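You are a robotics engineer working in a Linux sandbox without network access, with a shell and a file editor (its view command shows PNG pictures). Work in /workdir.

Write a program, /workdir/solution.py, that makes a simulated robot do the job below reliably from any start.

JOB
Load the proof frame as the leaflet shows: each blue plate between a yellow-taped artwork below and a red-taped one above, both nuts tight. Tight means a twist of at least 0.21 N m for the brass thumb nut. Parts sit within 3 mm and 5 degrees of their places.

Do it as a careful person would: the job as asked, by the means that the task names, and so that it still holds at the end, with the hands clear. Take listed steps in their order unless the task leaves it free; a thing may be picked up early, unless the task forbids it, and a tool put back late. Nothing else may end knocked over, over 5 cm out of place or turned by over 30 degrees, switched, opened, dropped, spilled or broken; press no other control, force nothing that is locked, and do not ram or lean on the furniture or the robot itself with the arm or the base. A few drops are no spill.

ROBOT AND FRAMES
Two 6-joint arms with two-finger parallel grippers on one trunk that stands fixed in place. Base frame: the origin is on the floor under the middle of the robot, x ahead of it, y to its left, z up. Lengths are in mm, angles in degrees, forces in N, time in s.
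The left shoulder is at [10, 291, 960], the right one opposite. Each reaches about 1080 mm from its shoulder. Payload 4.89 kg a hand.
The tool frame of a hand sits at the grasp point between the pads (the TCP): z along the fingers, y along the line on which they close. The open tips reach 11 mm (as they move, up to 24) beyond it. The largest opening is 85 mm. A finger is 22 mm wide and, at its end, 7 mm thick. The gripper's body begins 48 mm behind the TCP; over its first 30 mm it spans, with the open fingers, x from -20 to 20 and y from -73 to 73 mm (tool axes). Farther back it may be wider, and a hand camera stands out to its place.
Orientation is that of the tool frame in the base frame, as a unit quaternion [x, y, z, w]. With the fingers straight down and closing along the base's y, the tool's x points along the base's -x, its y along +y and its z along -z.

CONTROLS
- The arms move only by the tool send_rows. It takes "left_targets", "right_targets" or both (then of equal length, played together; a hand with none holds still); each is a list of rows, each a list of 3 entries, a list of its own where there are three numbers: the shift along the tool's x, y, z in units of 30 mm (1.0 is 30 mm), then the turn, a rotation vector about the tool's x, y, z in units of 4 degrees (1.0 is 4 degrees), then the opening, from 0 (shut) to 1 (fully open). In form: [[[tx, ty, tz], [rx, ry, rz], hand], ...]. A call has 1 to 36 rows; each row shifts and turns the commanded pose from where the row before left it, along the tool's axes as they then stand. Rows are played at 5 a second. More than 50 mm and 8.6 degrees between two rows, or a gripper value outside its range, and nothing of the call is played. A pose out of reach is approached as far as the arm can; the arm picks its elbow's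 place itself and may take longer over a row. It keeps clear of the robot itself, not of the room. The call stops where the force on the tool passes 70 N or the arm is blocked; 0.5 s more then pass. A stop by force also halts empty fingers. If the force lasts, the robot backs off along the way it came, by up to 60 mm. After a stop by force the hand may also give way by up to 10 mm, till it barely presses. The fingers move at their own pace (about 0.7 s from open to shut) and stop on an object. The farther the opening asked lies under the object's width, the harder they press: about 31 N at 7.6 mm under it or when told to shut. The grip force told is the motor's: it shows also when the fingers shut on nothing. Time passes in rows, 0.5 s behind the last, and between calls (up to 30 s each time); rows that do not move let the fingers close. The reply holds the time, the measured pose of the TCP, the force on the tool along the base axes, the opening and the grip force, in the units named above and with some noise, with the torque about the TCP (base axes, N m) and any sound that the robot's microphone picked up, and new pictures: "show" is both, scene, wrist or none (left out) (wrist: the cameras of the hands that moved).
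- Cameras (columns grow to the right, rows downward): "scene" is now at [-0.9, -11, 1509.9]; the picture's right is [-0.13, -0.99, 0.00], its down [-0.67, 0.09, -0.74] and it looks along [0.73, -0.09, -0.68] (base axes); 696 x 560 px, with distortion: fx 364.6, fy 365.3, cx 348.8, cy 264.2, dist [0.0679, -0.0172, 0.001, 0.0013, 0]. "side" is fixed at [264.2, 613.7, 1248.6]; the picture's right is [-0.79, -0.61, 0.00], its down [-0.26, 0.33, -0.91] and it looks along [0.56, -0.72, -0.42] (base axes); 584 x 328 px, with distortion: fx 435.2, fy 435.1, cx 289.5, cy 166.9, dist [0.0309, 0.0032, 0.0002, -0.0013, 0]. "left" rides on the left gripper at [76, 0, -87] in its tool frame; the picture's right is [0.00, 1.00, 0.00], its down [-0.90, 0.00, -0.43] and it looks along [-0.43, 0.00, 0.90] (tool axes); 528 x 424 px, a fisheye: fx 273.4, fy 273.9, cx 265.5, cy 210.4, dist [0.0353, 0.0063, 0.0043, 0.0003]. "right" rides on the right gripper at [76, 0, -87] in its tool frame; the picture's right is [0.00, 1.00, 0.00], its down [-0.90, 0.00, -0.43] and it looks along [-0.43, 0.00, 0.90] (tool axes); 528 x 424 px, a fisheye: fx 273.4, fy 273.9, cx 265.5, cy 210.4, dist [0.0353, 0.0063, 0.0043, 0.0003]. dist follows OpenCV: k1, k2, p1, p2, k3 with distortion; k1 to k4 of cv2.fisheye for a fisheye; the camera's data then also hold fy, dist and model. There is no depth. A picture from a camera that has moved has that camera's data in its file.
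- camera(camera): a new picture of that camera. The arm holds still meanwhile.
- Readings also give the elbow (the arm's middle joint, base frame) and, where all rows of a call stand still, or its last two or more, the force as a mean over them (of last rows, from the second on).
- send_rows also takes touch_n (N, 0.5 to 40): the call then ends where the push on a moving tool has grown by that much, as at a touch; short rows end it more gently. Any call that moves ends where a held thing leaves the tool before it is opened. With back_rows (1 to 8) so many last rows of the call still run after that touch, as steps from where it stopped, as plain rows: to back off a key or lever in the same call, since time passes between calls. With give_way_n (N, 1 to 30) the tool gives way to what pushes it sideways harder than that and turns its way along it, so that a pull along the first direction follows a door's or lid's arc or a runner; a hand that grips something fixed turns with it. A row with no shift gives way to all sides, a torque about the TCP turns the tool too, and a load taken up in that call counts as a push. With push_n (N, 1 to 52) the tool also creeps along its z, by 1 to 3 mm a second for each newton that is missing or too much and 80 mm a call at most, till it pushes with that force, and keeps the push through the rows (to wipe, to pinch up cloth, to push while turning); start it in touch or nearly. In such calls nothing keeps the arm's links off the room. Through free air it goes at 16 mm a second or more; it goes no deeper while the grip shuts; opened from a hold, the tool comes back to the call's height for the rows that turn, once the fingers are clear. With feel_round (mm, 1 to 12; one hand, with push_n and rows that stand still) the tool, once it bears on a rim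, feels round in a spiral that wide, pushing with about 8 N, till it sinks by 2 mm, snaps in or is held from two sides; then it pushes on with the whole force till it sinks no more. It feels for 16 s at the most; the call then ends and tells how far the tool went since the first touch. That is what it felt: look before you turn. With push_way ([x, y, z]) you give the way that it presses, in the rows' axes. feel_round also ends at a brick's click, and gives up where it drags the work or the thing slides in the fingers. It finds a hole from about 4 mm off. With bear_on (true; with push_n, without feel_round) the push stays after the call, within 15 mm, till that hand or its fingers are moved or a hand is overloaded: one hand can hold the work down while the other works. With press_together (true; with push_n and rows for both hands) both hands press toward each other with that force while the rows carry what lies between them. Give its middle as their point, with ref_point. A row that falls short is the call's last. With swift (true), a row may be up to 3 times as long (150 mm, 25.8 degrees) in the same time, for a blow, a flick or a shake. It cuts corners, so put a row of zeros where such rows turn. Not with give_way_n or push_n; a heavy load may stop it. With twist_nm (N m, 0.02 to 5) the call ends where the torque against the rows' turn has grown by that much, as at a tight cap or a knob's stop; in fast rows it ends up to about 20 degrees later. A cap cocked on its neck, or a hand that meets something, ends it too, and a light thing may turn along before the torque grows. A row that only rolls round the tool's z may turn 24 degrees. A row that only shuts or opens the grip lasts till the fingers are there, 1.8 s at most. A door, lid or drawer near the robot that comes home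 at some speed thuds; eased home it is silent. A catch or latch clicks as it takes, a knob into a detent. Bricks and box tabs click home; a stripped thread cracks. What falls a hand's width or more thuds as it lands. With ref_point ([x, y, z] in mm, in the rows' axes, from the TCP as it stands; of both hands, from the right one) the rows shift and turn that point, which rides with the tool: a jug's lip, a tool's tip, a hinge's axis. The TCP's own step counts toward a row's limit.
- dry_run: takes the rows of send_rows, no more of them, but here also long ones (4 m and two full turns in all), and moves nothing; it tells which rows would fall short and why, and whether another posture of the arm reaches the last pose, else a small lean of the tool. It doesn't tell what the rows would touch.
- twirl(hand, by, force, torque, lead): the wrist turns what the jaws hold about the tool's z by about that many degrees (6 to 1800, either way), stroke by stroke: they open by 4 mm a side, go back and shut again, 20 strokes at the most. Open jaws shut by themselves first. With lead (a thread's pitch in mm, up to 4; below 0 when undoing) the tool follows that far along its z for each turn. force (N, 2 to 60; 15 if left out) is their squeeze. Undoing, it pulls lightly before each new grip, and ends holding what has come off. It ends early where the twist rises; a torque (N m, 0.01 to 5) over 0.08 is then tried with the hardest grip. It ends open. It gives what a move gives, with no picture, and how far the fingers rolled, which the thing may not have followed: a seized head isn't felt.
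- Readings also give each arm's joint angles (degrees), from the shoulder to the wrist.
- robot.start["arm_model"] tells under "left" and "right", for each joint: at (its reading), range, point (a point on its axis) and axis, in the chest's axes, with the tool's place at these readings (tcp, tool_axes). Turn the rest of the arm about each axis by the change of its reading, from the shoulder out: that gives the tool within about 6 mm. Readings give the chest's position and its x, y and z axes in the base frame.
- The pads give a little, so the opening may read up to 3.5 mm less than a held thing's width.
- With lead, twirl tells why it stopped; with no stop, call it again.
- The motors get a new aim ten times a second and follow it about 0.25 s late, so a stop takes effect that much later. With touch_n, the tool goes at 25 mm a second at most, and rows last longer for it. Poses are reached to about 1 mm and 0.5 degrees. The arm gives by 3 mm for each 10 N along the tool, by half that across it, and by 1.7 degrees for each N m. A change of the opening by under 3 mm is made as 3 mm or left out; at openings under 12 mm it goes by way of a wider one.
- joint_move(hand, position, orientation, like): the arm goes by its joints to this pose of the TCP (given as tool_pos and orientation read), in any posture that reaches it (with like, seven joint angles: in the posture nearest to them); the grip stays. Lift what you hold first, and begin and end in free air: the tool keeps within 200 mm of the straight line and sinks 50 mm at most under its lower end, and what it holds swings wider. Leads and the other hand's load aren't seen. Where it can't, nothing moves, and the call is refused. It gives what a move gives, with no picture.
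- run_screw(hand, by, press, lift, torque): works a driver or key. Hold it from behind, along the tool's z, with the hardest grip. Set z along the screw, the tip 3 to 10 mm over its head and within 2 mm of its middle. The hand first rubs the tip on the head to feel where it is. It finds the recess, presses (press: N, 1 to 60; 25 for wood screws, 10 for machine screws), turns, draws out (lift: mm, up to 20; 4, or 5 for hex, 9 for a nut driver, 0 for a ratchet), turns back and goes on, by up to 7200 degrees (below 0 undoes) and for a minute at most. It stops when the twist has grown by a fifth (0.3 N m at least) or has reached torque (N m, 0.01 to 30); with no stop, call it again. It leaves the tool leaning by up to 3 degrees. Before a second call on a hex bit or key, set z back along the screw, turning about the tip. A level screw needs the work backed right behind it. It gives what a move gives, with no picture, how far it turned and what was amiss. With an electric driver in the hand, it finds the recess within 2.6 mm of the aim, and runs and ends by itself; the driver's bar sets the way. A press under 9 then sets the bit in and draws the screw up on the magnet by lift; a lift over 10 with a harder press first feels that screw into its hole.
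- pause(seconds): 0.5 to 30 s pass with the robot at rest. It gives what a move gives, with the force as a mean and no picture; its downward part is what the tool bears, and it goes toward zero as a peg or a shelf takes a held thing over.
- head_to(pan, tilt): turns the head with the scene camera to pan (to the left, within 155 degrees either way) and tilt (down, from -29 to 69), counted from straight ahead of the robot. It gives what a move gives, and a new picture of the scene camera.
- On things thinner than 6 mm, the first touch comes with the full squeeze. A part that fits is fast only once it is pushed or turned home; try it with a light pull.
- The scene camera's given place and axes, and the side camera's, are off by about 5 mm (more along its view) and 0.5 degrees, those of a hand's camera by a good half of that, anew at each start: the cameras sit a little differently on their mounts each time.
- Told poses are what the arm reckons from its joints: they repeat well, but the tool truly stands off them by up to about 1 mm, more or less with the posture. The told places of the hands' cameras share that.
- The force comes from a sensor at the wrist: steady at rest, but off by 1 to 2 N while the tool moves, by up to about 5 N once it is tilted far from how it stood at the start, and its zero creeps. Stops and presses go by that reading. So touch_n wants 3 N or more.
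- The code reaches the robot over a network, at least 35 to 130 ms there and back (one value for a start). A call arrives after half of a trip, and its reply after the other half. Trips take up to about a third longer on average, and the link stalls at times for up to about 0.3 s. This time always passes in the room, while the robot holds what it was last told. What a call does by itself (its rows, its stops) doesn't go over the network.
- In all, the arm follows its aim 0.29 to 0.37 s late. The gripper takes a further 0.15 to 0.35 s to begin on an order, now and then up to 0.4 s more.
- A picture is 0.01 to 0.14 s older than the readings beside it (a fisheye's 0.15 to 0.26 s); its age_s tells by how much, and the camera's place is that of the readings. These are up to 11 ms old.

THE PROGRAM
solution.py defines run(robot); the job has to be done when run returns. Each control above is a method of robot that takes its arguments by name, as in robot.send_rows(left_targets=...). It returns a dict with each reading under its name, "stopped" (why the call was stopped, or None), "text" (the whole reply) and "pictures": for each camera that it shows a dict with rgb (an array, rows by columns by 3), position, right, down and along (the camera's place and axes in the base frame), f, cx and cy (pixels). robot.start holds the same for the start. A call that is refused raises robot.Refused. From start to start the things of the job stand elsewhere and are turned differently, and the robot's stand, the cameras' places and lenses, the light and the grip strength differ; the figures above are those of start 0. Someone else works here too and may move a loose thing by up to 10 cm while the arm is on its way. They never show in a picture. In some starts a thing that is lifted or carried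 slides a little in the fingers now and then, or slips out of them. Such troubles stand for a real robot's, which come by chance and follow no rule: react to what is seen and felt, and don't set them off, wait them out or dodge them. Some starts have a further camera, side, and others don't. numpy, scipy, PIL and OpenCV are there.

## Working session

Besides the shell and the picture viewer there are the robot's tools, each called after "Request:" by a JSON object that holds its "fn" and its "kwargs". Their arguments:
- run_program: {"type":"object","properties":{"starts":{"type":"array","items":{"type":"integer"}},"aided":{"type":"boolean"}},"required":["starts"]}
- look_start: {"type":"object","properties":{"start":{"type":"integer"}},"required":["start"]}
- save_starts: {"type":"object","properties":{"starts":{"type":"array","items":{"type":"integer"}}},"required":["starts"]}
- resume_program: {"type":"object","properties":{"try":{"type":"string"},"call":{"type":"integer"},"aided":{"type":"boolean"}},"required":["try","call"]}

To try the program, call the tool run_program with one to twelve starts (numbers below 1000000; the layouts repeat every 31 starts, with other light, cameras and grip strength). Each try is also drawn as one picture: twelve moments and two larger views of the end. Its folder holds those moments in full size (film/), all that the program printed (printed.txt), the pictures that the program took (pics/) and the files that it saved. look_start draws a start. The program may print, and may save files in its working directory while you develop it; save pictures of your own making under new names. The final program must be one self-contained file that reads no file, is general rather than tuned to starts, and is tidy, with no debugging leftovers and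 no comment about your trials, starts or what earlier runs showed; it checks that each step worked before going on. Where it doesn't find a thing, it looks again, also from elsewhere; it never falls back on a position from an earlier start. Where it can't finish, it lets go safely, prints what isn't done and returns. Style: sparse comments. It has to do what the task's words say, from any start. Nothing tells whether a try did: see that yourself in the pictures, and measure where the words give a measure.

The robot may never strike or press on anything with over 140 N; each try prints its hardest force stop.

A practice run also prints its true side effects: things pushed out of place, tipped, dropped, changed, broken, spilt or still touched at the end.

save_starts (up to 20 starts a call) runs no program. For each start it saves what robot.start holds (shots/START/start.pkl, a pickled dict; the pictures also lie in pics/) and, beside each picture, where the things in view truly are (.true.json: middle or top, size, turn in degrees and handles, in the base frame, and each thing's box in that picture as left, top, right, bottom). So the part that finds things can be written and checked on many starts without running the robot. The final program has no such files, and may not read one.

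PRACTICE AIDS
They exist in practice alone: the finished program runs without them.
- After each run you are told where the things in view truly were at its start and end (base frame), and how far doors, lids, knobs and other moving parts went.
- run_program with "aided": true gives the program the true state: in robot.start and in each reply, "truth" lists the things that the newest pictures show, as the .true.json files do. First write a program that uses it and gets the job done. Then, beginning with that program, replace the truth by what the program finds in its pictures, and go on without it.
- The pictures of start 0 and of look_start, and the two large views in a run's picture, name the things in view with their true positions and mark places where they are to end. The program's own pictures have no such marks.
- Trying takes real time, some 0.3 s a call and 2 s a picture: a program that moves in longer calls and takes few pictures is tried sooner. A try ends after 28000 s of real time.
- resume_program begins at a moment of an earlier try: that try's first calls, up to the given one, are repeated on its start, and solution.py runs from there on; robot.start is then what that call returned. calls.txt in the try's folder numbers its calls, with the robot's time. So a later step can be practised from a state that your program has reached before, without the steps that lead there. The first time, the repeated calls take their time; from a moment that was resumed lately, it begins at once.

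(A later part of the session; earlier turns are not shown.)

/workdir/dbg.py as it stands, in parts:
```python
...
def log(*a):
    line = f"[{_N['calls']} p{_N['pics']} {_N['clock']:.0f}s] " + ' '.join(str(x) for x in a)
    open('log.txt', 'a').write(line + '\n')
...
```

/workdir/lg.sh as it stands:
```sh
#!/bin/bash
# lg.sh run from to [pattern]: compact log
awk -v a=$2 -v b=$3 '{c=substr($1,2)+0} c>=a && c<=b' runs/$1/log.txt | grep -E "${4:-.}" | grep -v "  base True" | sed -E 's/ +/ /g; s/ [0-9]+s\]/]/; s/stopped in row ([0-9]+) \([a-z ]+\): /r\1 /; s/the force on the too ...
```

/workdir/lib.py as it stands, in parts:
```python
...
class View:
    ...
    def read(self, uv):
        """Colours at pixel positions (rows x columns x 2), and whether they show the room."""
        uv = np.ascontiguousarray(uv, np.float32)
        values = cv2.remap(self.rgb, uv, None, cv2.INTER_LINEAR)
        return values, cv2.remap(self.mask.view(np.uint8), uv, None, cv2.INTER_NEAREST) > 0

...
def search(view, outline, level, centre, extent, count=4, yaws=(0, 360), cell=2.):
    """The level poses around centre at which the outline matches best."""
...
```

View /workdir/tmp/m.png

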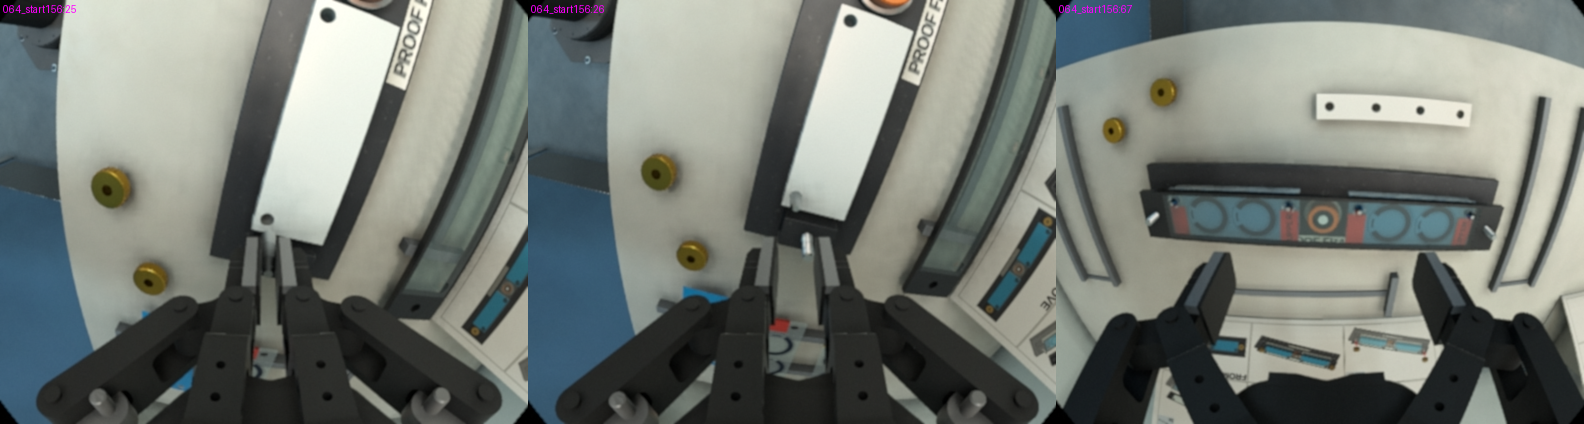

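```bash
cd /workdir && cat > tmp/a9.py <<'E'
import glob,re,collections,numpy as np
R=collections.defaultdict(list);tot=collections.Counter()
for f in sorted(glob.glob('runs/0[5-6]*/log.txt')):
    if not re.search('055|059|062|064',f) or '062_start127' in f: continue
    lines=open(f).read().split('\n'); held=None
    for i,l in enumerate(lines):
        m=re.search(r'took (\w+)',l)
        if m: held=m[1]
        if ' insert ' in l: tot[held]+=1
        m=re.search(r'^\[(\d+) p\d+ (\d+)s.*feel_round\': ([\d.]+)\} \[(.*?)\].*?hand\): (.*)',l)
        if m:
            q=re.search(r'^\[\d+ p\d+ (\d+)s.*?\} \[(.*?)\]',lines[i-1])
            if q:
                d=np.array(m[4].split(','),float)-np.array(q[2].split(','),float)
                R[held].append((int(m[2])-int(q[1]),round(float(np.hypot(*d[:2])),1),round(float(d[2])),m[3],m[5][:14],f.split('/')[1][-7:]+':'+m[1]))
for k,v in R.items():
    print(k,len(v),'of',tot[k],collections.Counter(x[4] for x in v))
    for x in sorted(v)[-7:]: print('   ',x)
E
python tmp/a9.py; W=170 ./lg.sh 064_start138 165 215 "blue|touch|feel|TROU|insert" | head -30
```

```text
pin 28 of 148 Counter({'it sank and be': 27, 'the force on t': 1})
    (7, 1.1, -14, '3.5', 'it sank and be', 'tart159:91')
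    (7, 1.2, -15, '3.5', 'it sank and be', 'tart132:169')
    (7, 1.7, -15, '3.5', 'it sank and be', 'tart130:69')
    (7, 1.8, -15, '3.5', 'it sank and be', 'tart102:88')
    (8, 1.1, -15, '3.5', 'it sank and be', 'start63:104')
    (9, 1.3, -12, '3.5', 'it sank and be', 'tart163:159')
    (17, 3.8, -17, '3.5', 'the force on t', 'tart156:73')
nut 13 of 68 Counter({'it sank and be': 13})
    (6, 0.7, -9, '3.5', 'it sank and be', 'tart156:292')
    (6, 0.9, -10, '3.5', 'it sank and be', 'start65:310')
    (7, 0.5, -9, '3.5', 'it sank and be', 'tart129:288')
    (7, 0.8, -9, '3.5', 'it sank and be', 'tart138:316')
    (7, 0.9, -9, '3.5', 'it sank and be', 'start76:307')
    (7, 0.9, -9, '3.5', 'it sank and be', 'tart102:290')
    (8, 0.6, -10, '3.5', 'it sank and be', 'start96:313')
meter 5 of 41 Counter({'it sank and be': 5})
    (3, 0.6, -7, '3.5', 'it sank and be', 'tart163:56')
    (6, 1.5, -7, '3.5', 'it sank and be', 'tart102:52')
    (6, 1.5, -7, '3.5', 'it sank and be', 'tart129:52')
    (6, 1.8, -7, '3.5', 'it sank and be', 'start96:52')
    (6, 1.8, -7, '3.5', 'it sank and be', 'tart100:52')
lid 3 of 34 Counter({'it sank and be': 3})
    (8, 1.7, -6, '3.5', 'it sank and be', 'tart133:274')
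    (9, 0.1, -5, '3.5', 'it sank and be', 'tart102:269')
    (16, 1.3, -4, '3.5', 'it sank and be', 'tart130:270')
[165 p45] {'touch_n': 4.5} [838.2, -78.1, 783] F [-0.2, 1.4, 0.9] op 55.9 r16 touch
[165 p45] insert True err [-0.4 0.3 0 ] [0.1 0 0.1]
[168 p46] == bring blue
[168 p46] plan blue [ 668.1 -511 753.5] y-95 t1 -> right c38 [ 667.7 -514.8 768.8] y85 l[ 1 12] o70 hold[ 4 0.2 15.2] goal [ 827.7 -268.8 772.8] y-93 t0 end [ 827.7 -272.
[171 p47] refit blue [ 667.7 -510.4 754.6] y-95.1 t0.3 d [-0.5 -0.4 1 ] [-1.1 0.7 -0.1] 1.0
[171 p47] plan blue [ 667.7 -510.4 754.6] y-95.1 t0.3 -> right c37 [ 667.4 -514.2 770.1] y85 l[ 1.1 12 ] o70 hold[ 3.7 0 15.6] goal [ 827.7 -268.8 772.8] y-93 t0 end [ 82
[179 p48] refit blue [ 667.2 -510 784 ] y-95.1 t2.2 d [-0.4 -0.5 0 ] [2.4 0 0.1] 1.0
[179 p48] refit blue [ 667.2 -510 784 ] y-95.1 t2.2 d [-0.4 -0.5 0 ] [ 2.4 0 0.1] 1.0
[179 p48] took blue op 55.9 hold [ 4.2 1.1 16.1]
[183 p49] refit blue [ 827.2 -268.7 808.6] y-92.8 t0.5 d [ 0.1 0.1 0 ] [-0.4 -0.2 -0.1] 1.0
[183 p49] refit blue [ 827.2 -268.7 808.6] y-92.8 t0.5 d [ 0.1 0.1 0 ] [-0.4 -0.2 -0.1] 1.0
[185 p49] {'touch_n': 4.5} [828.5, -272.5, 791.9] F [-0.4, 0.5, 0.8] op 55.9 r17 touch
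[185 p49] insert True err [-0.6 0.1 3 ] [-0.1 0.1 -0.2]
[188 p50] refit blue [ 828.2 -267.9 773.4] y-93.3 t1.4 d [-0.6 0 0.6] [-1.3 0.4 -0.2] 0.76
[188 p50] lies_right blue True [-0.6 0 0.6]
[188 p50] == bring blue
[188 p50] plan blue [823.6 150.1 755 ] y-89.2 t1.1 -> left c43 [823.7 145.4 769.9] y91 l[-0.1 9 ] o70 hold[ 4.9 -0.2 14.8] goal [838.4 -78.7 772.8] y-93.1 t0 end [837.9 -
[192 p51] refit blue [824.1 150.4 753.5] y-89.1 t0.2 d [-0.3 0.5 -0.2] [0.7 0.6 0.1] 1.0
[192 p51] plan blue [824.1 150.4 753.5] y-89.1 t0.2 -> left c36 [824.2 145.7 768.6] y91 l[-0.1 9 ] o70 hold[ 4.7 -0.1 15.2] goal [838.4 -78.7 771.5] y-93.1 t0 end [838.1 
[200 p52] refit blue [823.2 150.2 783.4] y-89.2 t1.5 d [ 0.1 -0.2 -0.2] [ 1.9 -0.2 0 ] 1.0
[200 p52] refit blue [823.2 150.2 783.4] y-89.2 t1.5 d [ 0.1 -0.2 -0.2] [ 1.9 -0.2 0 ] 1.0
[200 p52] took blue op 55.9 hold [ 4.7 0.7 15.5]
[204 p53] refit blue [836.6 -77.1 807.9] y-93.3 t2.5 d [-0.1 -0.2 0.7] [ 2.5 0.2 0 ] 0.99
[204 p53] refit blue [836.6 -77.1 807.9] y-93.3 t2.5 d [-0.1 -0.2 0.7] [ 2.5 0.2 0 ] 0.99
[204 p53] insert False err [-1.5 -1.9 36.3] [ 2.5 0.1 -0.2]
[204 p53] TROUBLE the blue plate does not go into its seat
[208 p53] {'touch_n': 4} [820.5, 129.6, 769] F [0.1, 0.2, 1] op 55.9 r22 touch
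[215 p55] find blue ['[819.9 133.6 752.7] y-89.7 t0.6 s1.00']
[215 p55] refit blue [819.9 133.6 752.6] y-89.7 t0.6 d [ 0.8 0.6 -0.9] [-0.1 0.6 0.3] 1.0
[215 p55] == bring blue
```

```bash
cd /workdir && for r in 062_start137 064_start125 064_start133; do grep -B5 -A9 "TROUBLE the grip missed" runs/$r/log.txt | grep -E "nut|TROU" | cut -c1-170 | head -9; echo; done
```

```text
[289 p70 540s]   lies_right nut True [-0.1 -0.9  0. ]
[289 p70 540s] == bring nut
[289 p70 540s] plan nut [ 701.4 -163.7  739.2] y0.0 t0.0 -> right c2 [ 701.4 -163.7  766.7] y0 l[-0. -0.] o46 hold[ 0.   0.  27.5] goal [831.3  44.3 791.7] y-2.5 t0.0 end
[292 p71 543s]   refit nut [ 700.3 -162.9  739.2] y0.0 t0.0 d [-1.2  0.8  0. ] [0. 0. 0.] 0.92
[292 p71 543s] plan nut [ 700.3 -162.9  739.2] y0.0 t0.0 -> right c2 [ 700.3 -162.9  766.7] y0 l[-0. -0.] o46 hold[ 0.   0.  27.5] goal [831.3  44.3 791.7] y-2.5 t0.0 end
[297 p71 553s] TROUBLE the grip missed the thumb nut
[301 p72 558s]   find nut ['[ 682.7 -233.6  739.2] y0.0 t0.0 s0.94']
[301 p72 558s] == bring nut
[301 p72 558s] plan nut [ 682.7 -233.6  739.2] y0.0 t0.0 -> right c2 [ 682.7 -233.6  766.7] y0 l[-0. -0.] o46 hold[ 0.   0.  27.5] goal [831.3  44.3 791.7] y-2.5 t0.0 end

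[291 p75 574s] == bring nut
[291 p75 574s] plan nut [ 708.  -358.   739.6] y0.0 t0.0 -> right c0 [ 708.  -358.   767.2] y0 l[-0. -0.] o46 hold[ 0.   0.  27.5] goal [ 804.5 -297.2  792.1] y-2.2 t0.0 
[294 p76 578s]   refit nut [ 707.3 -358.   739.6] y0.0 t0.0 d [-0.7  0.   0. ] [0. 0. 0.] 0.98
[294 p76 578s] plan nut [ 707.3 -358.   739.6] y0.0 t0.0 -> right c0 [ 707.3 -358.   767.2] y0 l[-0. -0.] o46 hold[ 0.   0.  27.5] goal [ 804.5 -297.2  792.1] y-2.2 t0.0 
[299 p76 588s] TROUBLE the grip missed the thumb nut
[305 p78 597s]   find nut ['[ 674.1 -280.5  739.6] y0.0 t0.0 s0.66']
[305 p78 597s]   refit nut [ 674.1 -280.5  739.6] y0.0 t0.0 d [-0.7  0.5  0. ] [0. 0. 0.] 0.66
[305 p78 597s] == bring nut
[305 p78 597s] SWEEP ('nut',)

[278 p69 563s] == bring nut
[278 p69 563s] plan nut [ 714.9 -267.2  740.2] y0.0 t0.0 -> right c0 [ 714.9 -267.2  767.7] y0 l[-0. -0.] o46 hold[ 0.   0.  27.5] goal [ 881.5 -250.   792.7] y-0.3 t0.0 
[281 p70 568s]   refit nut [ 714.7 -267.3  740.2] y0.0 t0.0 d [-0.2 -0.   0. ] [0. 0. 0.] 0.94
[281 p70 568s] plan nut [ 714.7 -267.3  740.2] y0.0 t0.0 -> right c0 [ 714.7 -267.3  767.7] y0 l[-0. -0.] o46 hold[ 0.   0.  27.5] goal [ 881.5 -250.   792.7] y-0.3 t0.0 
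[286 p70 578s] TROUBLE the grip missed the thumb nut
[292 p72 587s]   find nut ['[ 747.8 -104.4  740.2] y0.0 t0.0 s0.82', '[ 737.3 -182.   740.2] y0.0 t0.0 s0.67']
[292 p72 587s]   refit nut [ 747.8 -104.4  740.2] y0.0 t0.0 d [-1.3 -1.2  0. ] [0. 0. 0.] 0.82
[292 p72 587s] == bring nut
[292 p72 587s] plan nut [ 737.3 -182.   740.2] y0.0 t0.0 -> right c0 [ 737.3 -182.   767.7] y0 l[-0. -0.] o46 hold[ 0.   0.  27.5] goal [ 881.2 -250.3  792.7] y-0.4 t0.0 
```

```bash
cd /workdir && cat tmp/cover.py; timeout 500 python tmp/cover.py art - 8 9 2>&1 | tail -12
```

```text
import sys; sys.path.insert(0,'.'); sys.path.insert(0,'tmp')
from t_plan import *
np.set_printoptions(precision=0,suppress=True)
def free(j,thing):
    P=block_points(thing.blocks())
    if P[:,0].min()<j.front+5 or P[:,1].min()<j.wall-215 or P[:,0].max()>j.front+600: return False
    r=Relief([t for t in j.things() if t is not thing and t.kind!='leaflet'],740,0,3)
    if r.tight[r.cells(np.vstack(top_points(thing)))].max()>740: return False
    return not ((P[:,0]>j.front+355)&(np.abs(P[:,1]-(j.wall+265))<220)).any()
def stage(j,kind):
    for k in SEATS:
        if k==kind: break
        j.seated+=[(k,s) for s in SEATS[k]]; j.loose=[t for t in j.loose if t.kind!=k]
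    j.stage=kind
def run(j,thing):
    out=[]; j.wanted=thing; want=thing; seat=max(j.open_seats(thing.kind),key=lambda s:(j.base.T@s)[1,3]*np.sign((thing.T-j.base.T)[1,3]))
    for _ in range(14):
        s=seat if thing is want else j.open_seats(thing.kind)[0]
        g=j.plan(thing,s)
        if not g:
            try: thing=j.in_the_way(thing,s); out.append('clear:'+thing.kind); continue
            except Trouble:
                if 'm0' in out: return False,out
                out.append('m0'); continue
        j.arm=j.arms[g.hand]
        if isinstance(g,Push): out.append(('drag' if g.presses else 'push')+f'{g.goal[:2,3]}'); thing.T=g.goal
        elif thing is want and apart(g.goal,j.base.T@seat)<1: return True,out
        else: out.append('relay'); thing.T=g.goal; thing=want
    return False,out
def case(mode,seed):
    rng=np.random.default_rng(seed); k=int(rng.integers(16)); j=world(k)
    if rng.random()<.25: j.base.T=j.base.T@flat(0,0,0,180)
    kind=rng.choice({'art':['yellow','red'],'round':['meter','nut'],'blue':['blue']}[mode]); stage(j,kind)
    thing=j.known(kind)[rng.integers(len(j.known(kind)))]; T0=thing.T
    if mode=='art':
        side=np.sign(T0[1,3]-j.base.T[1,3]); T0=flat(j.front+315+rng.uniform(35,85),j.wall+265+335*side+rng.uniform(-35,35),740,-90+rng.uniform(-30,30))
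    for _ in range(300):
        a=rng.uniform(0,2*np.pi); d=rng.uniform(30,100 if mode!='blue' else 150)
        thing.T=flat(T0[0,3]+d*np.cos(a),T0[1,3]+d*np.sin(a),740,yaw_of(T0)+rng.uniform(-15,15))
        if free(j,thing): return k,j,thing
    return k,j,None
if __name__=='__main__':
    mode=sys.argv[1]
    for seed in (range(int(sys.argv[2]),int(sys.argv[3])) if sys.argv[2]!='-' else map(int,sys.argv[3:])):
        k,j,thing=case(mode,seed)
        if thing is None: continue
        d=f'{seed} L{k} lid{j.front+315:.0f},{j.wall+265:.0f} {thing.kind} {thing.T[:2,3]} y{yaw_of(thing.T):.0f}'; t0=time.time(); ok,out=run(j,thing)
        print('OK  ' if ok else 'FAIL',d,' '.join(out),f'{time.time()-t0:.0f}s',flush=True)
FAIL 8 L11 lid940,-250 yellow [1106.  142.] y-90 m0 2s
FAIL 9 L6 lid990,-200 red [1124. -592.] y-79 m0 2s
```

```bash
cd /workdir && (nohup python tmp/cover.py blue 0 30 > tmp/blue.txt 2>&1 &)
```

```text
(no output)
```

Request:
{"fn": "run_program", "kwargs": {"starts": [155,160,161,162,164,165,167,168,169,170,187,189]}}

```text
start 155: the program ran to its end; ended at 970 s after 356 calls; force stops 0; side effects: none; picture: runs/065_start155/film.png
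truly, at the start (base frame, mm): proof frame base middle [812.0, -187.0, 771.0], turned -85.0 degrees; yellow-taped lower artwork middle [696.0, 200.0, 755.0], turned -92.0 degrees; red-taped upper artwork middle [925.0, 184.0, 755.0], turned -91.0 degrees; small blue test plate middle [812.0, 167.0, 754.0], turned -94.0 degrees; register pin middle [700.0, 27.0, 757.0], turned -90.0 degrees; register pin middle [700.0, -18.0, 757.0], turned -90.0 degrees; yellow-taped lower artwork middle [908.0, -485.0, 755.0], turned -89.0 degrees; red-taped upper artwork middle [821.0, -502.0, 755.0], turned -88.0 degrees; small blue test plate middle [723.0, -485.0, 754.0], turned -90.0 degrees; register pin middle [700.0, -63.0, 757.0], turned -90.0 degrees; register pin middle [700.0, -108.0, 757.0], turned -90.0 degrees; orange light meter middle [658.0, -408.0, 750.0], turned -165.0 degrees; clear pressure lid middle [940.0, -150.0, 758.0], turned -90.0 degrees; brass thumb nut middle [680.0, -185.0, 747.0], turned 160.0 degrees; brass thumb nut middle [686.0, -337.0, 747.0], turned -113.0 degrees
truly, at the end (base frame, mm): proof frame base middle [812.0, -187.0, 771.0], turned -85.0 degrees; yellow-taped lower artwork middle [804.0, -92.0, 770.0], turned -85.0 degrees; red-taped upper artwork middle [804.0, -92.0, 774.0], turned -85.0 degrees; small blue test plate middle [803.0, -92.0, 772.0], turned -85.0 degrees; register pin middle [814.0, -30.0, 770.0], turned -160.0 degrees; register pin middle [825.0, -152.0, 770.0], turned -39.0 degrees; yellow-taped lower artwork middle [821.0, -282.0, 770.0], turned -85.0 degrees; red-taped upper artwork middle [821.0, -281.0, 774.0], turned -85.0 degrees; small blue test plate middle [821.0, -282.0, 772.0], turned -85.0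 degrees; register pin middle [831.0, -219.0, 770.0], turned -130.0 degrees; register pin middle [842.0, -341.0, 770.0], turned -10.0 degrees; orange light meter middle [812.0, -187.0, 763.0], turned 140.0 degrees; clear pressure lid middle [813.0, -186.0, 780.0], turned -85.0 degrees; brass thumb nut middle [795.0, -6.0, 792.0], turned 151.0 degrees; brass thumb nut middle [829.0, -368.0, 792.0], turned -120.0 degrees; red mesh tin middle [755.0, 690.0, 749.0], turned -90.0 degrees
The frame is loaded and both nuts are tight.

start 160: the program ran to its end; ended at 1046 s after 368 calls; force stops 0; side effects: none; picture: runs/065_start160/film.png
truly, at the start (base frame, mm): proof frame base middle [819.0, -193.0, 771.0], turned -94.0 degrees; yellow-taped lower artwork middle [698.0, 116.0, 755.0], turned -89.0 degrees; red-taped upper artwork middle [907.0, 118.0, 755.0], turned -88.0 degrees; small blue test plate middle [799.0, 120.0, 754.0], turned -93.0 degrees; register pin middle [700.0, -23.0, 757.0], turned -90.0 degrees; register pin middle [700.0, -68.0, 757.0], turned -90.0 degrees; yellow-taped lower artwork middle [909.0, -519.0, 755.0], turned -88.0 degrees; red-taped upper artwork middle [826.0, -516.0, 755.0], turned -86.0 degrees; small blue test plate middle [710.0, -522.0, 754.0], turned -89.0 degrees; register pin middle [700.0, -113.0, 757.0], turned -90.0 degrees; register pin middle [700.0, -158.0, 757.0], turned -90.0 degrees; orange light meter middle [696.0, -405.0, 750.0], turned 39.0 degrees; clear pressure lid middle [940.0, -200.0, 758.0], turned -90.0 degrees; brass thumb nut middle [689.0, -224.0, 747.0], turned -144.0 degrees; brass thumb nut middle [690.0, -317.0, 747.0], turned -166.0 degrees
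truly, at the end (base frame, mm): proof frame base middle [820.0, -193.0, 771.0], turned -94.0 degrees; yellow-taped lower artwork middle [827.0, -98.0, 770.0], turned -94.0 degrees; red-taped upper artwork middle [828.0, -98.0, 774.0], turned -94.0 degrees; small blue test plate middle [827.0, -98.0, 772.0], turned -94.0 degrees; register pin middle [848.0, -38.0, 770.0], turned -169.0 degrees; register pin middle [839.0, -160.0, 770.0], turned -49.0 degrees; yellow-taped lower artwork middle [813.0, -287.0, 770.0], turned -94.0 degrees; red-taped upper artwork middle [813.0, -287.0, 774.0], turned -94.0 degrees; small blue test plate middle [813.0, -287.0, 772.0], turned -95.0 degrees; register pin middle [833.0, -228.0, 770.0], turned -139.0 degrees; register pin middle [824.0, -349.0, 770.0], turned 176.0 degrees; orange light meter middle [820.0, -193.0, 763.0], turned 124.0 degrees; clear pressure lid middle [821.0, -192.0, 780.0], turned -94.0 degrees; brass thumb nut middle [834.0, -11.0, 792.0], turned -156.0 degrees; brass thumb nut middle [806.0, -374.0, 792.0], turned 176.0 degrees; red mesh tin middle [755.0, 640.0, 749.0], turned -90.0 degrees
Trying again: the grip missed the light meter
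The frame is loaded and both nuts are tight.

start 161: the program ran to its end; ended at 1062 s after 379 calls; force stops 0; side effects: none; picture: runs/065_start161/film.png
truly, at the start (base frame, mm): proof frame base middle [868.0, -230.0, 771.0], turned -91.0 degrees; yellow-taped lower artwork middle [744.0, 150.0, 755.0], turned -95.0 degrees; red-taped upper artwork middle [955.0, 135.0, 755.0], turned -90.0 degrees; small blue test plate middle [845.0, 75.0, 752.0], turned -95.0 degrees; register pin middle [750.0, -23.0, 757.0], turned -90.0 degrees; register pin middle [750.0, -68.0, 757.0], turned -90.0 degrees; yellow-taped lower artwork middle [955.0, -535.0, 755.0], turned -90.0 degrees; red-taped upper artwork middle [880.0, -555.0, 755.0], turned -92.0 degrees; small blue test plate middle [740.0, -551.0, 754.0], turned -92.0 degrees; register pin middle [750.0, -113.0, 757.0], turned -90.0 degrees; register pin middle [750.0, -158.0, 757.0], turned -90.0 degrees; orange light meter middle [769.0, -235.0, 750.0], turned -79.0 degrees; clear pressure lid middle [990.0, -200.0, 758.0], turned -90.0 degrees; brass thumb nut middle [772.0, -300.0, 747.0], turned 63.0 degrees; brass thumb nut middle [725.0, -380.0, 747.0], turned 154.0 degrees
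truly, at the end (base frame, mm): proof frame base middle [866.0, -230.0, 771.0], turned -90.0 degrees; yellow-taped lower artwork middle [867.0, -135.0, 770.0], turned -90.0 degrees; red-taped upper artwork middle [868.0, -134.0, 774.0], turned -90.0 degrees; small blue test plate middle [867.0, -135.0, 772.0], turned -90.0 degrees; register pin middle [884.0, -74.0, 770.0], turned -6.0 degrees; register pin middle [883.0, -196.0, 770.0], turned -46.0 degrees; yellow-taped lower artwork middle [866.0, -325.0, 770.0], turned -90.0 degrees; red-taped upper artwork middle [866.0, -326.0, 774.0], turned -90.0 degrees; small blue test plate middle [866.0, -326.0, 772.0], turned -90.0 degrees; register pin middle [882.0, -264.0, 770.0], turned -136.0 degrees; register pin middle [881.0, -386.0, 770.0], turned 179.0 degrees; orange light meter middle [867.0, -230.0, 763.0], turned 10.0 degrees; clear pressure lid middle [866.0, -231.0, 780.0], turned -90.0 degrees; brass thumb nut middle [868.0, -48.0, 792.0], turned 50.0 degrees; brass thumb nut middle [865.0, -412.0, 792.0], turned 141.0 degrees
Trying again: the red-taped artwork does not go into its seat
The frame is loaded and both nuts are tight.

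start 162: the program ran to its end; ended at 1047 s after 372 calls; force stops 0; side effects: none; picture: runs/065_start162/film.png
truly, at the start (base frame, mm): proof frame base middle [814.0, -168.0, 771.0], turned -86.0 degrees; yellow-taped lower artwork middle [733.0, 172.0, 755.0], turned -90.0 degrees; red-taped upper artwork middle [959.0, 202.0, 751.0], turned -91.0 degrees; small blue test plate middle [805.0, 185.0, 754.0], turned -90.0 degrees; register pin middle [700.0, 27.0, 757.0], turned -90.0 degrees; register pin middle [700.0, -18.0, 757.0], turned -90.0 degrees; yellow-taped lower artwork middle [906.0, -469.0, 755.0], turned -93.0 degrees; red-taped upper artwork middle [805.0, -485.0, 755.0], turned -90.0 degrees; small blue test plate middle [727.0, -499.0, 754.0], turned -92.0 degrees; register pin middle [700.0, -63.0, 757.0], turned -90.0 degrees; register pin middle [700.0, -108.0, 757.0], turned -90.0 degrees; orange light meter middle [683.0, -338.0, 750.0], turned 155.0 degrees; clear pressure lid middle [940.0, -150.0, 758.0], turned -90.0 degrees; brass thumb nut middle [704.0, -245.0, 747.0], turned -107.0 degrees; brass thumb nut middle [707.0, -196.0, 747.0], turned -86.0 degrees
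truly, at the end (base frame, mm): proof frame base middle [814.0, -169.0, 771.0], turned -86.0 degrees; yellow-taped lower artwork middle [807.0, -74.0, 770.0], turned -86.0 degrees; red-taped upper artwork middle [807.0, -74.0, 774.0], turned -86.0 degrees; small blue test plate middle [806.0, -73.0, 772.0], turned -86.0 degrees; register pin middle [818.0, -12.0, 770.0], turned -176.0 degrees; register pin middle [827.0, -133.0, 770.0], turned -41.0 degrees; yellow-taped lower artwork middle [821.0, -263.0, 770.0], turned -86.0 degrees; red-taped upper artwork middle [821.0, -263.0, 774.0], turned -86.0 degrees; small blue test plate middle [821.0, -263.0, 772.0], turned -86.0 degrees; register pin middle [832.0, -201.0, 770.0], turned -131.0 degrees; register pin middle [841.0, -323.0, 770.0], turned -11.0 degrees; orange light meter middle [814.0, -168.0, 763.0], turned 70.0 degrees; clear pressure lid middle [814.0, -168.0, 780.0], turned -86.0 degrees; brass thumb nut middle [827.0, -350.0, 792.0], turned -161.0 degrees; brass thumb nut middle [800.0, 13.0, 792.0], turned -93.0 degrees; red mesh tin middle [755.0, 690.0, 749.0], turned -90.0 degrees
The frame is loaded and both nuts are tight.

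start 164: the program ran to its end; ended at 1449 s after 551 calls; force stops 0; side effects: none; picture: runs/065_start164/film.png
truly, at the start (base frame, mm): proof frame base middle [882.0, -67.0, 771.0], turned -90.0 degrees; yellow-taped lower artwork middle [749.0, 254.0, 755.0], turned -88.0 degrees; red-taped upper artwork middle [955.0, 235.0, 755.0], turned -90.0 degrees; small blue test plate middle [870.0, 252.0, 754.0], turned -88.0 degrees; register pin middle [750.0, 77.0, 757.0], turned -90.0 degrees; register pin middle [750.0, 32.0, 757.0], turned -90.0 degrees; yellow-taped lower artwork middle [937.0, -449.0, 755.0], turned -87.0 degrees; red-taped upper artwork middle [856.0, -417.0, 755.0], turned -88.0 degrees; small blue test plate middle [778.0, -452.0, 754.0], turned -91.0 degrees; register pin middle [750.0, -13.0, 757.0], turned -90.0 degrees; register pin middle [750.0, -58.0, 757.0], turned -90.0 degrees; orange light meter middle [767.0, -207.0, 750.0], turned 79.0 degrees; clear pressure lid middle [990.0, -100.0, 758.0], turned -90.0 degrees; brass thumb nut middle [747.0, -102.0, 747.0], turned 62.0 degrees; brass thumb nut middle [714.0, -266.0, 747.0], turned -142.0 degrees
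truly, at the end (base frame, mm): proof frame base middle [882.0, -67.0, 771.0], turned -90.0 degrees; yellow-taped lower artwork middle [882.0, 29.0, 770.0], turned -90.0 degrees; red-taped upper artwork middle [881.0, 28.0, 774.0], turned -90.0 degrees; small blue test plate middle [882.0, 29.0, 772.0], turned -90.0 degrees; register pin middle [898.0, -33.0, 770.0], turned -45.0 degrees; register pin middle [898.0, -101.0, 770.0], turned -135.0 degrees; yellow-taped lower artwork middle [882.0, -161.0, 770.0], turned -90.0 degrees; red-taped upper artwork middle [882.0, -161.0, 774.0], turned -90.0 degrees; small blue test plate middle [882.0, -161.0, 772.0], turned -90.0 degrees; register pin middle [898.0, 89.0, 770.0], turned -174.0 degrees; register pin middle [898.0, -223.0, 770.0], turned 0.0 degrees; orange light meter middle [882.0, -67.0, 763.0], turned -11.0 degrees; clear pressure lid middle [882.0, -67.0, 780.0], turned -90.0 degrees; brass thumb nut middle [882.0, 115.0, 792.0], turned -7.0 degrees; brass thumb nut middle [882.0, -249.0, 792.0], turned -152.0 degrees
Trying again: the right arm stopped in row 5 (right hand): the held thing left the tool; the commanded pose is now the measured one
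Trying again: the right arm stopped in row 5 (right hand): the held thing left the tool; the commanded pose is now the measured one
The frame is loaded and both nuts are tight.

start 165: the program ran to its end; ended at 987 s after 358 calls; force stops 0; side effects: none; picture: runs/065_start165/film.png
truly, at the start (base frame, mm): proof frame base middle [826.0, -182.0, 771.0], turned -86.0 degrees; yellow-taped lower artwork middle [688.0, 167.0, 755.0], turned -88.0 degrees; red-taped upper artwork middle [922.0, 163.0, 755.0], turned -89.0 degrees; small blue test plate middle [783.0, 169.0, 754.0], turned -95.0 degrees; register pin middle [700.0, 27.0, 757.0], turned -90.0 degrees; register pin middle [700.0, -18.0, 757.0], turned -90.0 degrees; yellow-taped lower artwork middle [934.0, -501.0, 755.0], turned -89.0 degrees; red-taped upper artwork middle [805.0, -485.0, 755.0], turned -90.0 degrees; small blue test plate middle [675.0, -503.0, 754.0], turned -93.0 degrees; register pin middle [700.0, -63.0, 757.0], turned -90.0 degrees; register pin middle [700.0, -108.0, 757.0], turned -90.0 degrees; orange light meter middle [658.0, -129.0, 750.0], turned -145.0 degrees; clear pressure lid middle [940.0, -150.0, 758.0], turned -90.0 degrees; brass thumb nut middle [719.0, -202.0, 747.0], turned 141.0 degrees; brass thumb nut middle [704.0, -271.0, 747.0], turned 60.0 degrees
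truly, at the end (base frame, mm): proof frame base middle [826.0, -182.0, 771.0], turned -86.0 degrees; yellow-taped lower artwork middle [820.0, -88.0, 770.0], turned -86.0 degrees; red-taped upper artwork middle [820.0, -88.0, 774.0], turned -86.0 degrees; small blue test plate middle [820.0, -87.0, 772.0], turned -86.0 degrees; register pin middle [832.0, -25.0, 770.0], turned -161.0 degrees; register pin middle [840.0, -147.0, 770.0], turned -41.0 degrees; yellow-taped lower artwork middle [833.0, -278.0, 770.0], turned -86.0 degrees; red-taped upper artwork middle [833.0, -277.0, 774.0], turned -86.0 degrees; small blue test plate middle [833.0, -277.0, 772.0], turned -86.0 degrees; register pin middle [845.0, -215.0, 770.0], turned -131.0 degrees; register pin middle [853.0, -337.0, 770.0], turned 3.0 degrees; orange light meter middle [826.0, -182.0, 763.0], turned 129.0 degrees; clear pressure lid middle [827.0, -182.0, 780.0], turned -86.0 degrees; brass thumb nut middle [814.0, -1.0, 792.0], turned 126.0 degrees; brass thumb nut middle [839.0, -364.0, 792.0], turned 55.0 degrees; red mesh tin middle [755.0, 690.0, 749.0], turned -90.0 degrees
The frame is loaded and both nuts are tight.

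start 167: the program ran to its end; ended at 952 s after 350 calls; force stops 0; side effects: none; picture: runs/065_start167/film.png
truly, at the start (base frame, mm): proof frame base middle [833.0, -157.0, 771.0], turned -93.0 degrees; yellow-taped lower artwork middle [673.0, 198.0, 755.0], turned -82.0 degrees; red-taped upper artwork middle [904.0, 170.0, 755.0], turned -94.0 degrees; small blue test plate middle [817.0, 205.0, 754.0], turned -91.0 degrees; register pin middle [700.0, 27.0, 757.0], turned -90.0 degrees; register pin middle [700.0, -18.0, 757.0], turned -90.0 degrees; yellow-taped lower artwork middle [908.0, -501.0, 755.0], turned -91.0 degrees; red-taped upper artwork middle [807.0, -501.0, 755.0], turned -96.0 degrees; small blue test plate middle [676.0, -468.0, 754.0], turned -94.0 degrees; register pin middle [700.0, -63.0, 757.0], turned -90.0 degrees; register pin middle [700.0, -108.0, 757.0], turned -90.0 degrees; orange light meter middle [693.0, -179.0, 750.0], turned 123.0 degrees; clear pressure lid middle [940.0, -150.0, 758.0], turned -90.0 degrees; brass thumb nut middle [710.0, -246.0, 747.0], turned -129.0 degrees; brass thumb nut middle [674.0, -326.0, 747.0], turned -87.0 degrees
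truly, at the end (base frame, mm): proof frame base middle [833.0, -157.0, 771.0], turned -93.0 degrees; yellow-taped lower artwork middle [838.0, -62.0, 770.0], turned -93.0 degrees; red-taped upper artwork middle [838.0, -61.0, 774.0], turned -93.0 degrees; small blue test plate middle [838.0, -61.0, 772.0], turned -93.0 degrees; register pin middle [858.0, -2.0, 770.0], turned -4.0 degrees; register pin middle [851.0, -123.0, 770.0], turned -48.0 degrees; yellow-taped lower artwork middle [828.0, -251.0, 770.0], turned -93.0 degrees; red-taped upper artwork middle [829.0, -252.0, 774.0], turned -93.0 degrees; small blue test plate middle [829.0, -251.0, 772.0], turned -93.0 degrees; register pin middle [848.0, -191.0, 770.0], turned -138.0 degrees; register pin middle [841.0, -314.0, 770.0], turned -19.0 degrees; orange light meter middle [833.0, -156.0, 763.0], turned -150.0 degrees; clear pressure lid middle [834.0, -156.0, 780.0], turned -93.0 degrees; brass thumb nut middle [843.0, 25.0, 792.0], turned -145.0 degrees; brass thumb nut middle [824.0, -339.0, 792.0], turned -104.0 degrees; red mesh tin middle [755.0, 690.0, 749.0], turned -90.0 degrees
The frame is loaded and both nuts are tight.

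start 168: the program ran to its end; ended at 950 s after 350 calls; force stops 0; side effects: none; picture: runs/065_start168/film.png
truly, at the start (base frame, mm): proof frame base middle [823.0, -138.0, 771.0], turned -92.0 degrees; yellow-taped lower artwork middle [689.0, 206.0, 755.0], turned -89.0 degrees; red-taped upper artwork middle [893.0, 164.0, 755.0], turned -89.0 degrees; small blue test plate middle [811.0, 168.0, 754.0], turned -90.0 degrees; register pin middle [700.0, 27.0, 757.0], turned -90.0 degrees; register pin middle [700.0, -18.0, 757.0], turned -90.0 degrees; yellow-taped lower artwork middle [926.0, -503.0, 755.0], turned -92.0 degrees; red-taped upper artwork middle [821.0, -497.0, 755.0], turned -90.0 degrees; small blue test plate middle [691.0, -505.0, 754.0], turned -81.0 degrees; register pin middle [700.0, -63.0, 757.0], turned -90.0 degrees; register pin middle [700.0, -108.0, 757.0], turned -90.0 degrees; orange light meter middle [657.0, -237.0, 750.0], turned -58.0 degrees; clear pressure lid middle [940.0, -150.0, 758.0], turned -90.0 degrees; brass thumb nut middle [701.0, -163.0, 747.0], turned -46.0 degrees; brass thumb nut middle [726.0, -380.0, 747.0], turned -96.0 degrees
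truly, at the end (base frame, mm): proof frame base middle [823.0, -138.0, 771.0], turned -92.0 degrees; yellow-taped lower artwork middle [826.0, -43.0, 770.0], turned -92.0 degrees; red-taped upper artwork middle [827.0, -43.0, 774.0], turned -92.0 degrees; small blue test plate middle [826.0, -43.0, 772.0], turned -92.0 degrees; register pin middle [845.0, 18.0, 770.0], turned -2.0 degrees; register pin middle [840.0, -104.0, 770.0], turned -47.0 degrees; yellow-taped lower artwork middle [819.0, -232.0, 770.0], turned -92.0 degrees; red-taped upper artwork middle [819.0, -232.0, 774.0], turned -92.0 degrees; small blue test plate middle [819.0, -232.0, 772.0], turned -92.0 degrees; register pin middle [837.0, -173.0, 770.0], turned -138.0 degrees; register pin middle [832.0, -295.0, 770.0], turned -17.0 degrees; orange light meter middle [822.0, -137.0, 763.0], turned 30.0 degrees; clear pressure lid middle [823.0, -137.0, 780.0], turned -92.0 degrees; brass thumb nut middle [830.0, 44.0, 792.0], turned -61.0 degrees; brass thumb nut middle [815.0, -320.0, 792.0], turned -114.0 degrees; red mesh tin middle [755.0, 690.0, 749.0], turned -90.0 degrees
The frame is loaded and both nuts are tight.

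start 169: the program ran to its end; ended at 1000 s after 357 calls; force stops 0; side effects: none; picture: runs/065_start169/film.png
truly, at the start (base frame, mm): proof frame base middle [832.0, -174.0, 771.0], turned -93.0 degrees; yellow-taped lower artwork middle [671.0, 116.0, 755.0], turned -83.0 degrees; red-taped upper artwork middle [905.0, 135.0, 755.0], turned -90.0 degrees; small blue test plate middle [824.0, 150.0, 754.0], turned -89.0 degrees; register pin middle [700.0, -23.0, 757.0], turned -90.0 degrees; register pin middle [700.0, -68.0, 757.0], turned -90.0 degrees; yellow-taped lower artwork middle [880.0, -557.0, 755.0], turned -89.0 degrees; red-taped upper artwork middle [805.0, -535.0, 755.0], turned -90.0 degrees; small blue test plate middle [667.0, -511.0, 754.0], turned -95.0 degrees; register pin middle [700.0, -113.0, 757.0], turned -90.0 degrees; register pin middle [700.0, -158.0, 757.0], turned -90.0 degrees; orange light meter middle [656.0, -182.0, 750.0], turned -22.0 degrees; clear pressure lid middle [940.0, -200.0, 758.0], turned -90.0 degrees; brass thumb nut middle [739.0, -322.0, 747.0], turned 17.0 degrees; brass thumb nut middle [682.0, -390.0, 747.0], turned 136.0 degrees
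truly, at the end (base frame, mm): proof frame base middle [831.0, -174.0, 771.0], turned -93.0 degrees; yellow-taped lower artwork middle [836.0, -79.0, 770.0], turned -93.0 degrees; red-taped upper artwork middle [837.0, -79.0, 774.0], turned -94.0 degrees; small blue test plate middle [837.0, -79.0, 772.0], turned -94.0 degrees; register pin middle [856.0, -20.0, 770.0], turned -168.0 degrees; register pin middle [849.0, -141.0, 770.0], turned -48.0 degrees; yellow-taped lower artwork middle [826.0, -269.0, 770.0], turned -93.0 degrees; red-taped upper artwork middle [826.0, -269.0, 774.0], turned -93.0 degrees; small blue test plate middle [826.0, -269.0, 772.0], turned -93.0 degrees; register pin middle [845.0, -209.0, 770.0], turned -139.0 degrees; register pin middle [839.0, -331.0, 770.0], turned 177.0 degrees; orange light meter middle [832.0, -175.0, 763.0], turned 66.0 degrees; clear pressure lid middle [832.0, -174.0, 780.0], turned -93.0 degrees; brass thumb nut middle [842.0, 7.0, 792.0], turned 3.0 degrees; brass thumb nut middle [821.0, -356.0, 792.0], turned 119.0 degrees; red mesh tin middle [755.0, 640.0, 749.0], turned -90.0 degrees
The frame is loaded and both nuts are tight.

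start 170: the program ran to its end; ended at 1295 s after 703 calls; force stops 1, the hardest at 71 N; side effects: proof pin2 on the floor; picture: runs/065_start170/film.png
truly, at the start (base frame, mm): proof frame base middle [816.0, -275.0, 771.0], turned 93.0 degrees; yellow-taped lower artwork middle [726.0, 70.0, 755.0], turned -87.0 degrees; red-taped upper artwork middle [1001.0, 101.0, 741.0], turned -93.0 degrees; small blue test plate middle [818.0, 69.0, 754.0], turned -92.0 degrees; register pin middle [700.0, -73.0, 757.0], turned -90.0 degrees; register pin middle [700.0, -118.0, 757.0], turned -90.0 degrees; yellow-taped lower artwork middle [1023.0, -567.0, 741.0], turned -72.0 degrees; red-taped upper artwork middle [792.0, -569.0, 755.0], turned -93.0 degrees; small blue test plate middle [689.0, -573.0, 754.0], turned -87.0 degrees; register pin middle [700.0, -163.0, 757.0], turned -90.0 degrees; register pin middle [700.0, -208.0, 757.0], turned -90.0 degrees; orange light meter middle [669.0, -258.0, 750.0], turned -91.0 degrees; clear pressure lid middle [940.0, -250.0, 758.0], turned -90.0 degrees; brass thumb nut middle [687.0, -310.0, 747.0], turned -50.0 degrees; brass thumb nut middle [671.0, -373.0, 747.0], turned -72.0 degrees
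truly, at the end (base frame, mm): proof frame base middle [757.0, -162.0, 779.0], turned 59.0 degrees; yellow-taped lower artwork middle [733.0, 83.0, 755.0], turned -77.0 degrees; red-taped upper artwork middle [1001.0, 101.0, 741.0], turned -93.0 degrees; small blue test plate middle [835.0, 92.0, 755.0], turned -77.0 degrees; register pin middle [700.0, -73.0, 757.0], turned -90.0 degrees; register pin middle [699.0, -117.0, 757.0], turned -78.0 degrees; yellow-taped lower artwork middle [1023.0, -567.0, 741.0], turned -72.0 degrees; red-taped upper artwork middle [792.0, -569.0, 755.0], turned -93.0 degrees; small blue test plate middle [689.0, -573.0, 754.0], turned -87.0 degrees; register pin middle [662.0, -287.0, 784.0], turned 164.0 degrees; orange light meter middle [757.0, -162.0, 772.0], turned 131.0 degrees; clear pressure lid middle [940.0, -250.0, 758.0], turned -90.0 degrees; brass thumb nut middle [687.0, -311.0, 748.0], turned -50.0 degrees; brass thumb nut middle [671.0, -373.0, 747.0], turned -72.0 degrees; red mesh tin middle [755.0, 590.0, 749.0], turned -90.0 degrees; brown sample box right front ear middle [727.0, 697.0, 741.0], turned to -0.0 degrees (shut 90.0, open 0.0)
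truly, parts that move: brown sample box right front ear turns from 90 (shut) to 0 (open) degrees: -0 at the start, -0 to -0 on the way, -0 at the end
Trying again: the right arm stopped in row 5 (right hand): the held thing left the tool; the commanded pose is now the measured one
Trying again: something is in the way of the fingers
Trying again: the right arm stopped in row 17 (right hand): the held thing left the tool; the commanded pose is now the measured one
Trying again: there is no safe way to take the register pin
Trying again: something is in the way of the fingers
Trying again: a register pin is nowhere in sight
Trying again: a register pin is nowhere in sight
Trying again: a register pin is nowhere in sight
Trying again: the register pin is not where it was
Trying again: a register pin is nowhere in sight
Trying again: a register pin is nowhere in sight
Trying again: there is no safe way to take the register pin
Trying again: the right arm stopped in row 11 (right hand): the force on the tool passed its limit at 71 N (the readings are from after the stop); the commanded pose is now the measured one
Trying again: the right arm stopped in row 1 (right hand): the force on the tool changed by as much as was asked; the commanded pose now lies on the row's line, as far along as the tool got
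Trying again: the right arm stopped in row 29 (right hand): the held thing left the tool; the commanded pose is now the measured one
Trying again: something is in the way of the fingers
Trying again: something is in the way of the fingers
Stopped: a register pin would not go into its seat
Not done: 3 x register pin, 2 x yellow-taped artwork, 2 x blue plate, 2 x red-taped artwork, 1 x lid, 2 x thumb nut, tightening 2 x thumb nut

start 187: the program ran to its end; ended at 987 s after 350 calls; force stops 0; side effects: none; picture: runs/065_start187/film.png
truly, at the start (base frame, mm): proof frame base middle [811.0, -115.0, 771.0], turned 88.0 degrees; yellow-taped lower artwork middle [672.0, 204.0, 755.0], turned -87.0 degrees; red-taped upper artwork middle [905.0, 185.0, 755.0], turned -90.0 degrees; small blue test plate middle [813.0, 206.0, 754.0], turned -90.0 degrees; register pin middle [700.0, 27.0, 757.0], turned -90.0 degrees; register pin middle [700.0, -18.0, 757.0], turned -90.0 degrees; yellow-taped lower artwork middle [894.0, -501.0, 755.0], turned -85.0 degrees; red-taped upper artwork middle [805.0, -485.0, 755.0], turned -90.0 degrees; small blue test plate middle [725.0, -466.0, 754.0], turned -92.0 degrees; register pin middle [700.0, -63.0, 757.0], turned -90.0 degrees; register pin middle [700.0, -108.0, 757.0], turned -90.0 degrees; orange light meter middle [649.0, -81.0, 750.0], turned -91.0 degrees; clear pressure lid middle [940.0, -150.0, 758.0], turned -90.0 degrees; brass thumb nut middle [674.0, -280.0, 747.0], turned -61.0 degrees; brass thumb nut middle [708.0, -357.0, 747.0], turned -88.0 degrees
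truly, at the end (base frame, mm): proof frame base middle [810.0, -114.0, 771.0], turned 88.0 degrees; yellow-taped lower artwork middle [813.0, -20.0, 770.0], turned 88.0 degrees; red-taped upper artwork middle [814.0, -20.0, 774.0], turned 88.0 degrees; small blue test plate middle [814.0, -20.0, 772.0], turned 88.0 degrees; register pin middle [800.0, 42.0, 770.0], turned -3.0 degrees; register pin middle [795.0, -80.0, 770.0], turned -137.0 degrees; yellow-taped lower artwork middle [807.0, -210.0, 770.0], turned 88.0 degrees; red-taped upper artwork middle [808.0, -210.0, 774.0], turned 88.0 degrees; small blue test plate middle [807.0, -210.0, 772.0], turned 88.0 degrees; register pin middle [793.0, -148.0, 770.0], turned -47.0 degrees; register pin middle [789.0, -270.0, 770.0], turned -167.0 degrees; orange light meter middle [811.0, -115.0, 763.0], turned -3.0 degrees; clear pressure lid middle [811.0, -114.0, 780.0], turned 88.0 degrees; brass thumb nut middle [817.0, 67.0, 792.0], turned -131.0 degrees; brass thumb nut middle [804.0, -296.0, 792.0], turned -104.0 degrees; red mesh tin middle [755.0, 690.0, 749.0], turned -90.0 degrees
The frame is loaded and both nuts are tight.

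start 189: the program ran to its end; ended at 1100 s after 394 calls; force stops 0; side effects: none; picture: runs/065_start189/film.png
truly, at the start (base frame, mm): proof frame base middle [833.0, -79.0, 771.0], turned -93.0 degrees; yellow-taped lower artwork middle [695.0, 176.0, 753.0], turned -86.0 degrees; red-taped upper artwork middle [1019.0, 221.0, 741.0], turned -125.0 degrees; small blue test plate middle [805.0, 247.0, 754.0], turned -89.0 degrees; register pin middle [700.0, 77.0, 757.0], turned -90.0 degrees; register pin middle [700.0, 32.0, 757.0], turned -90.0 degrees; yellow-taped lower artwork middle [933.0, -449.0, 755.0], turned -81.0 degrees; red-taped upper artwork middle [824.0, -378.0, 753.0], turned -87.0 degrees; small blue test plate middle [666.0, -448.0, 754.0], turned -91.0 degrees; register pin middle [700.0, -13.0, 757.0], turned -90.0 degrees; register pin middle [700.0, -58.0, 757.0], turned -90.0 degrees; orange light meter middle [660.0, -17.0, 750.0], turned 157.0 degrees; clear pressure lid middle [940.0, -100.0, 758.0], turned -90.0 degrees; brass thumb nut middle [655.0, -86.0, 747.0], turned -79.0 degrees; brass thumb nut middle [673.0, -284.0, 747.0], turned 84.0 degrees
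truly, at the end (base frame, mm): proof frame base middle [833.0, -79.0, 771.0], turned -93.0 degrees; yellow-taped lower artwork middle [839.0, 15.0, 770.0], turned -93.0 degrees; red-taped upper artwork middle [838.0, 16.0, 774.0], turned -93.0 degrees; small blue test plate middle [838.0, 16.0, 772.0], turned -93.0 degrees; register pin middle [858.0, 75.0, 770.0], turned -3.0 degrees; register pin middle [851.0, -47.0, 770.0], turned -48.0 degrees; yellow-taped lower artwork middle [827.0, -174.0, 770.0], turned -93.0 degrees; red-taped upper artwork middle [827.0, -174.0, 774.0], turned -93.0 degrees; small blue test plate middle [827.0, -174.0, 772.0], turned -93.0 degrees; register pin middle [847.0, -115.0, 770.0], turned -138.0 degrees; register pin middle [839.0, -236.0, 770.0], turned -4.0 degrees; orange light meter middle [833.0, -79.0, 763.0], turned -116.0 degrees; clear pressure lid middle [832.0, -80.0, 780.0], turned -94.0 degrees; brass thumb nut middle [844.0, 102.0, 792.0], turned -94.0 degrees; brass thumb nut middle [822.0, -261.0, 792.0], turned 60.0 degrees
Trying again: the right arm stopped in row 1 (right hand): the held thing left the tool; the commanded pose is now the measured one
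The frame is loaded and both nuts are tight.
```

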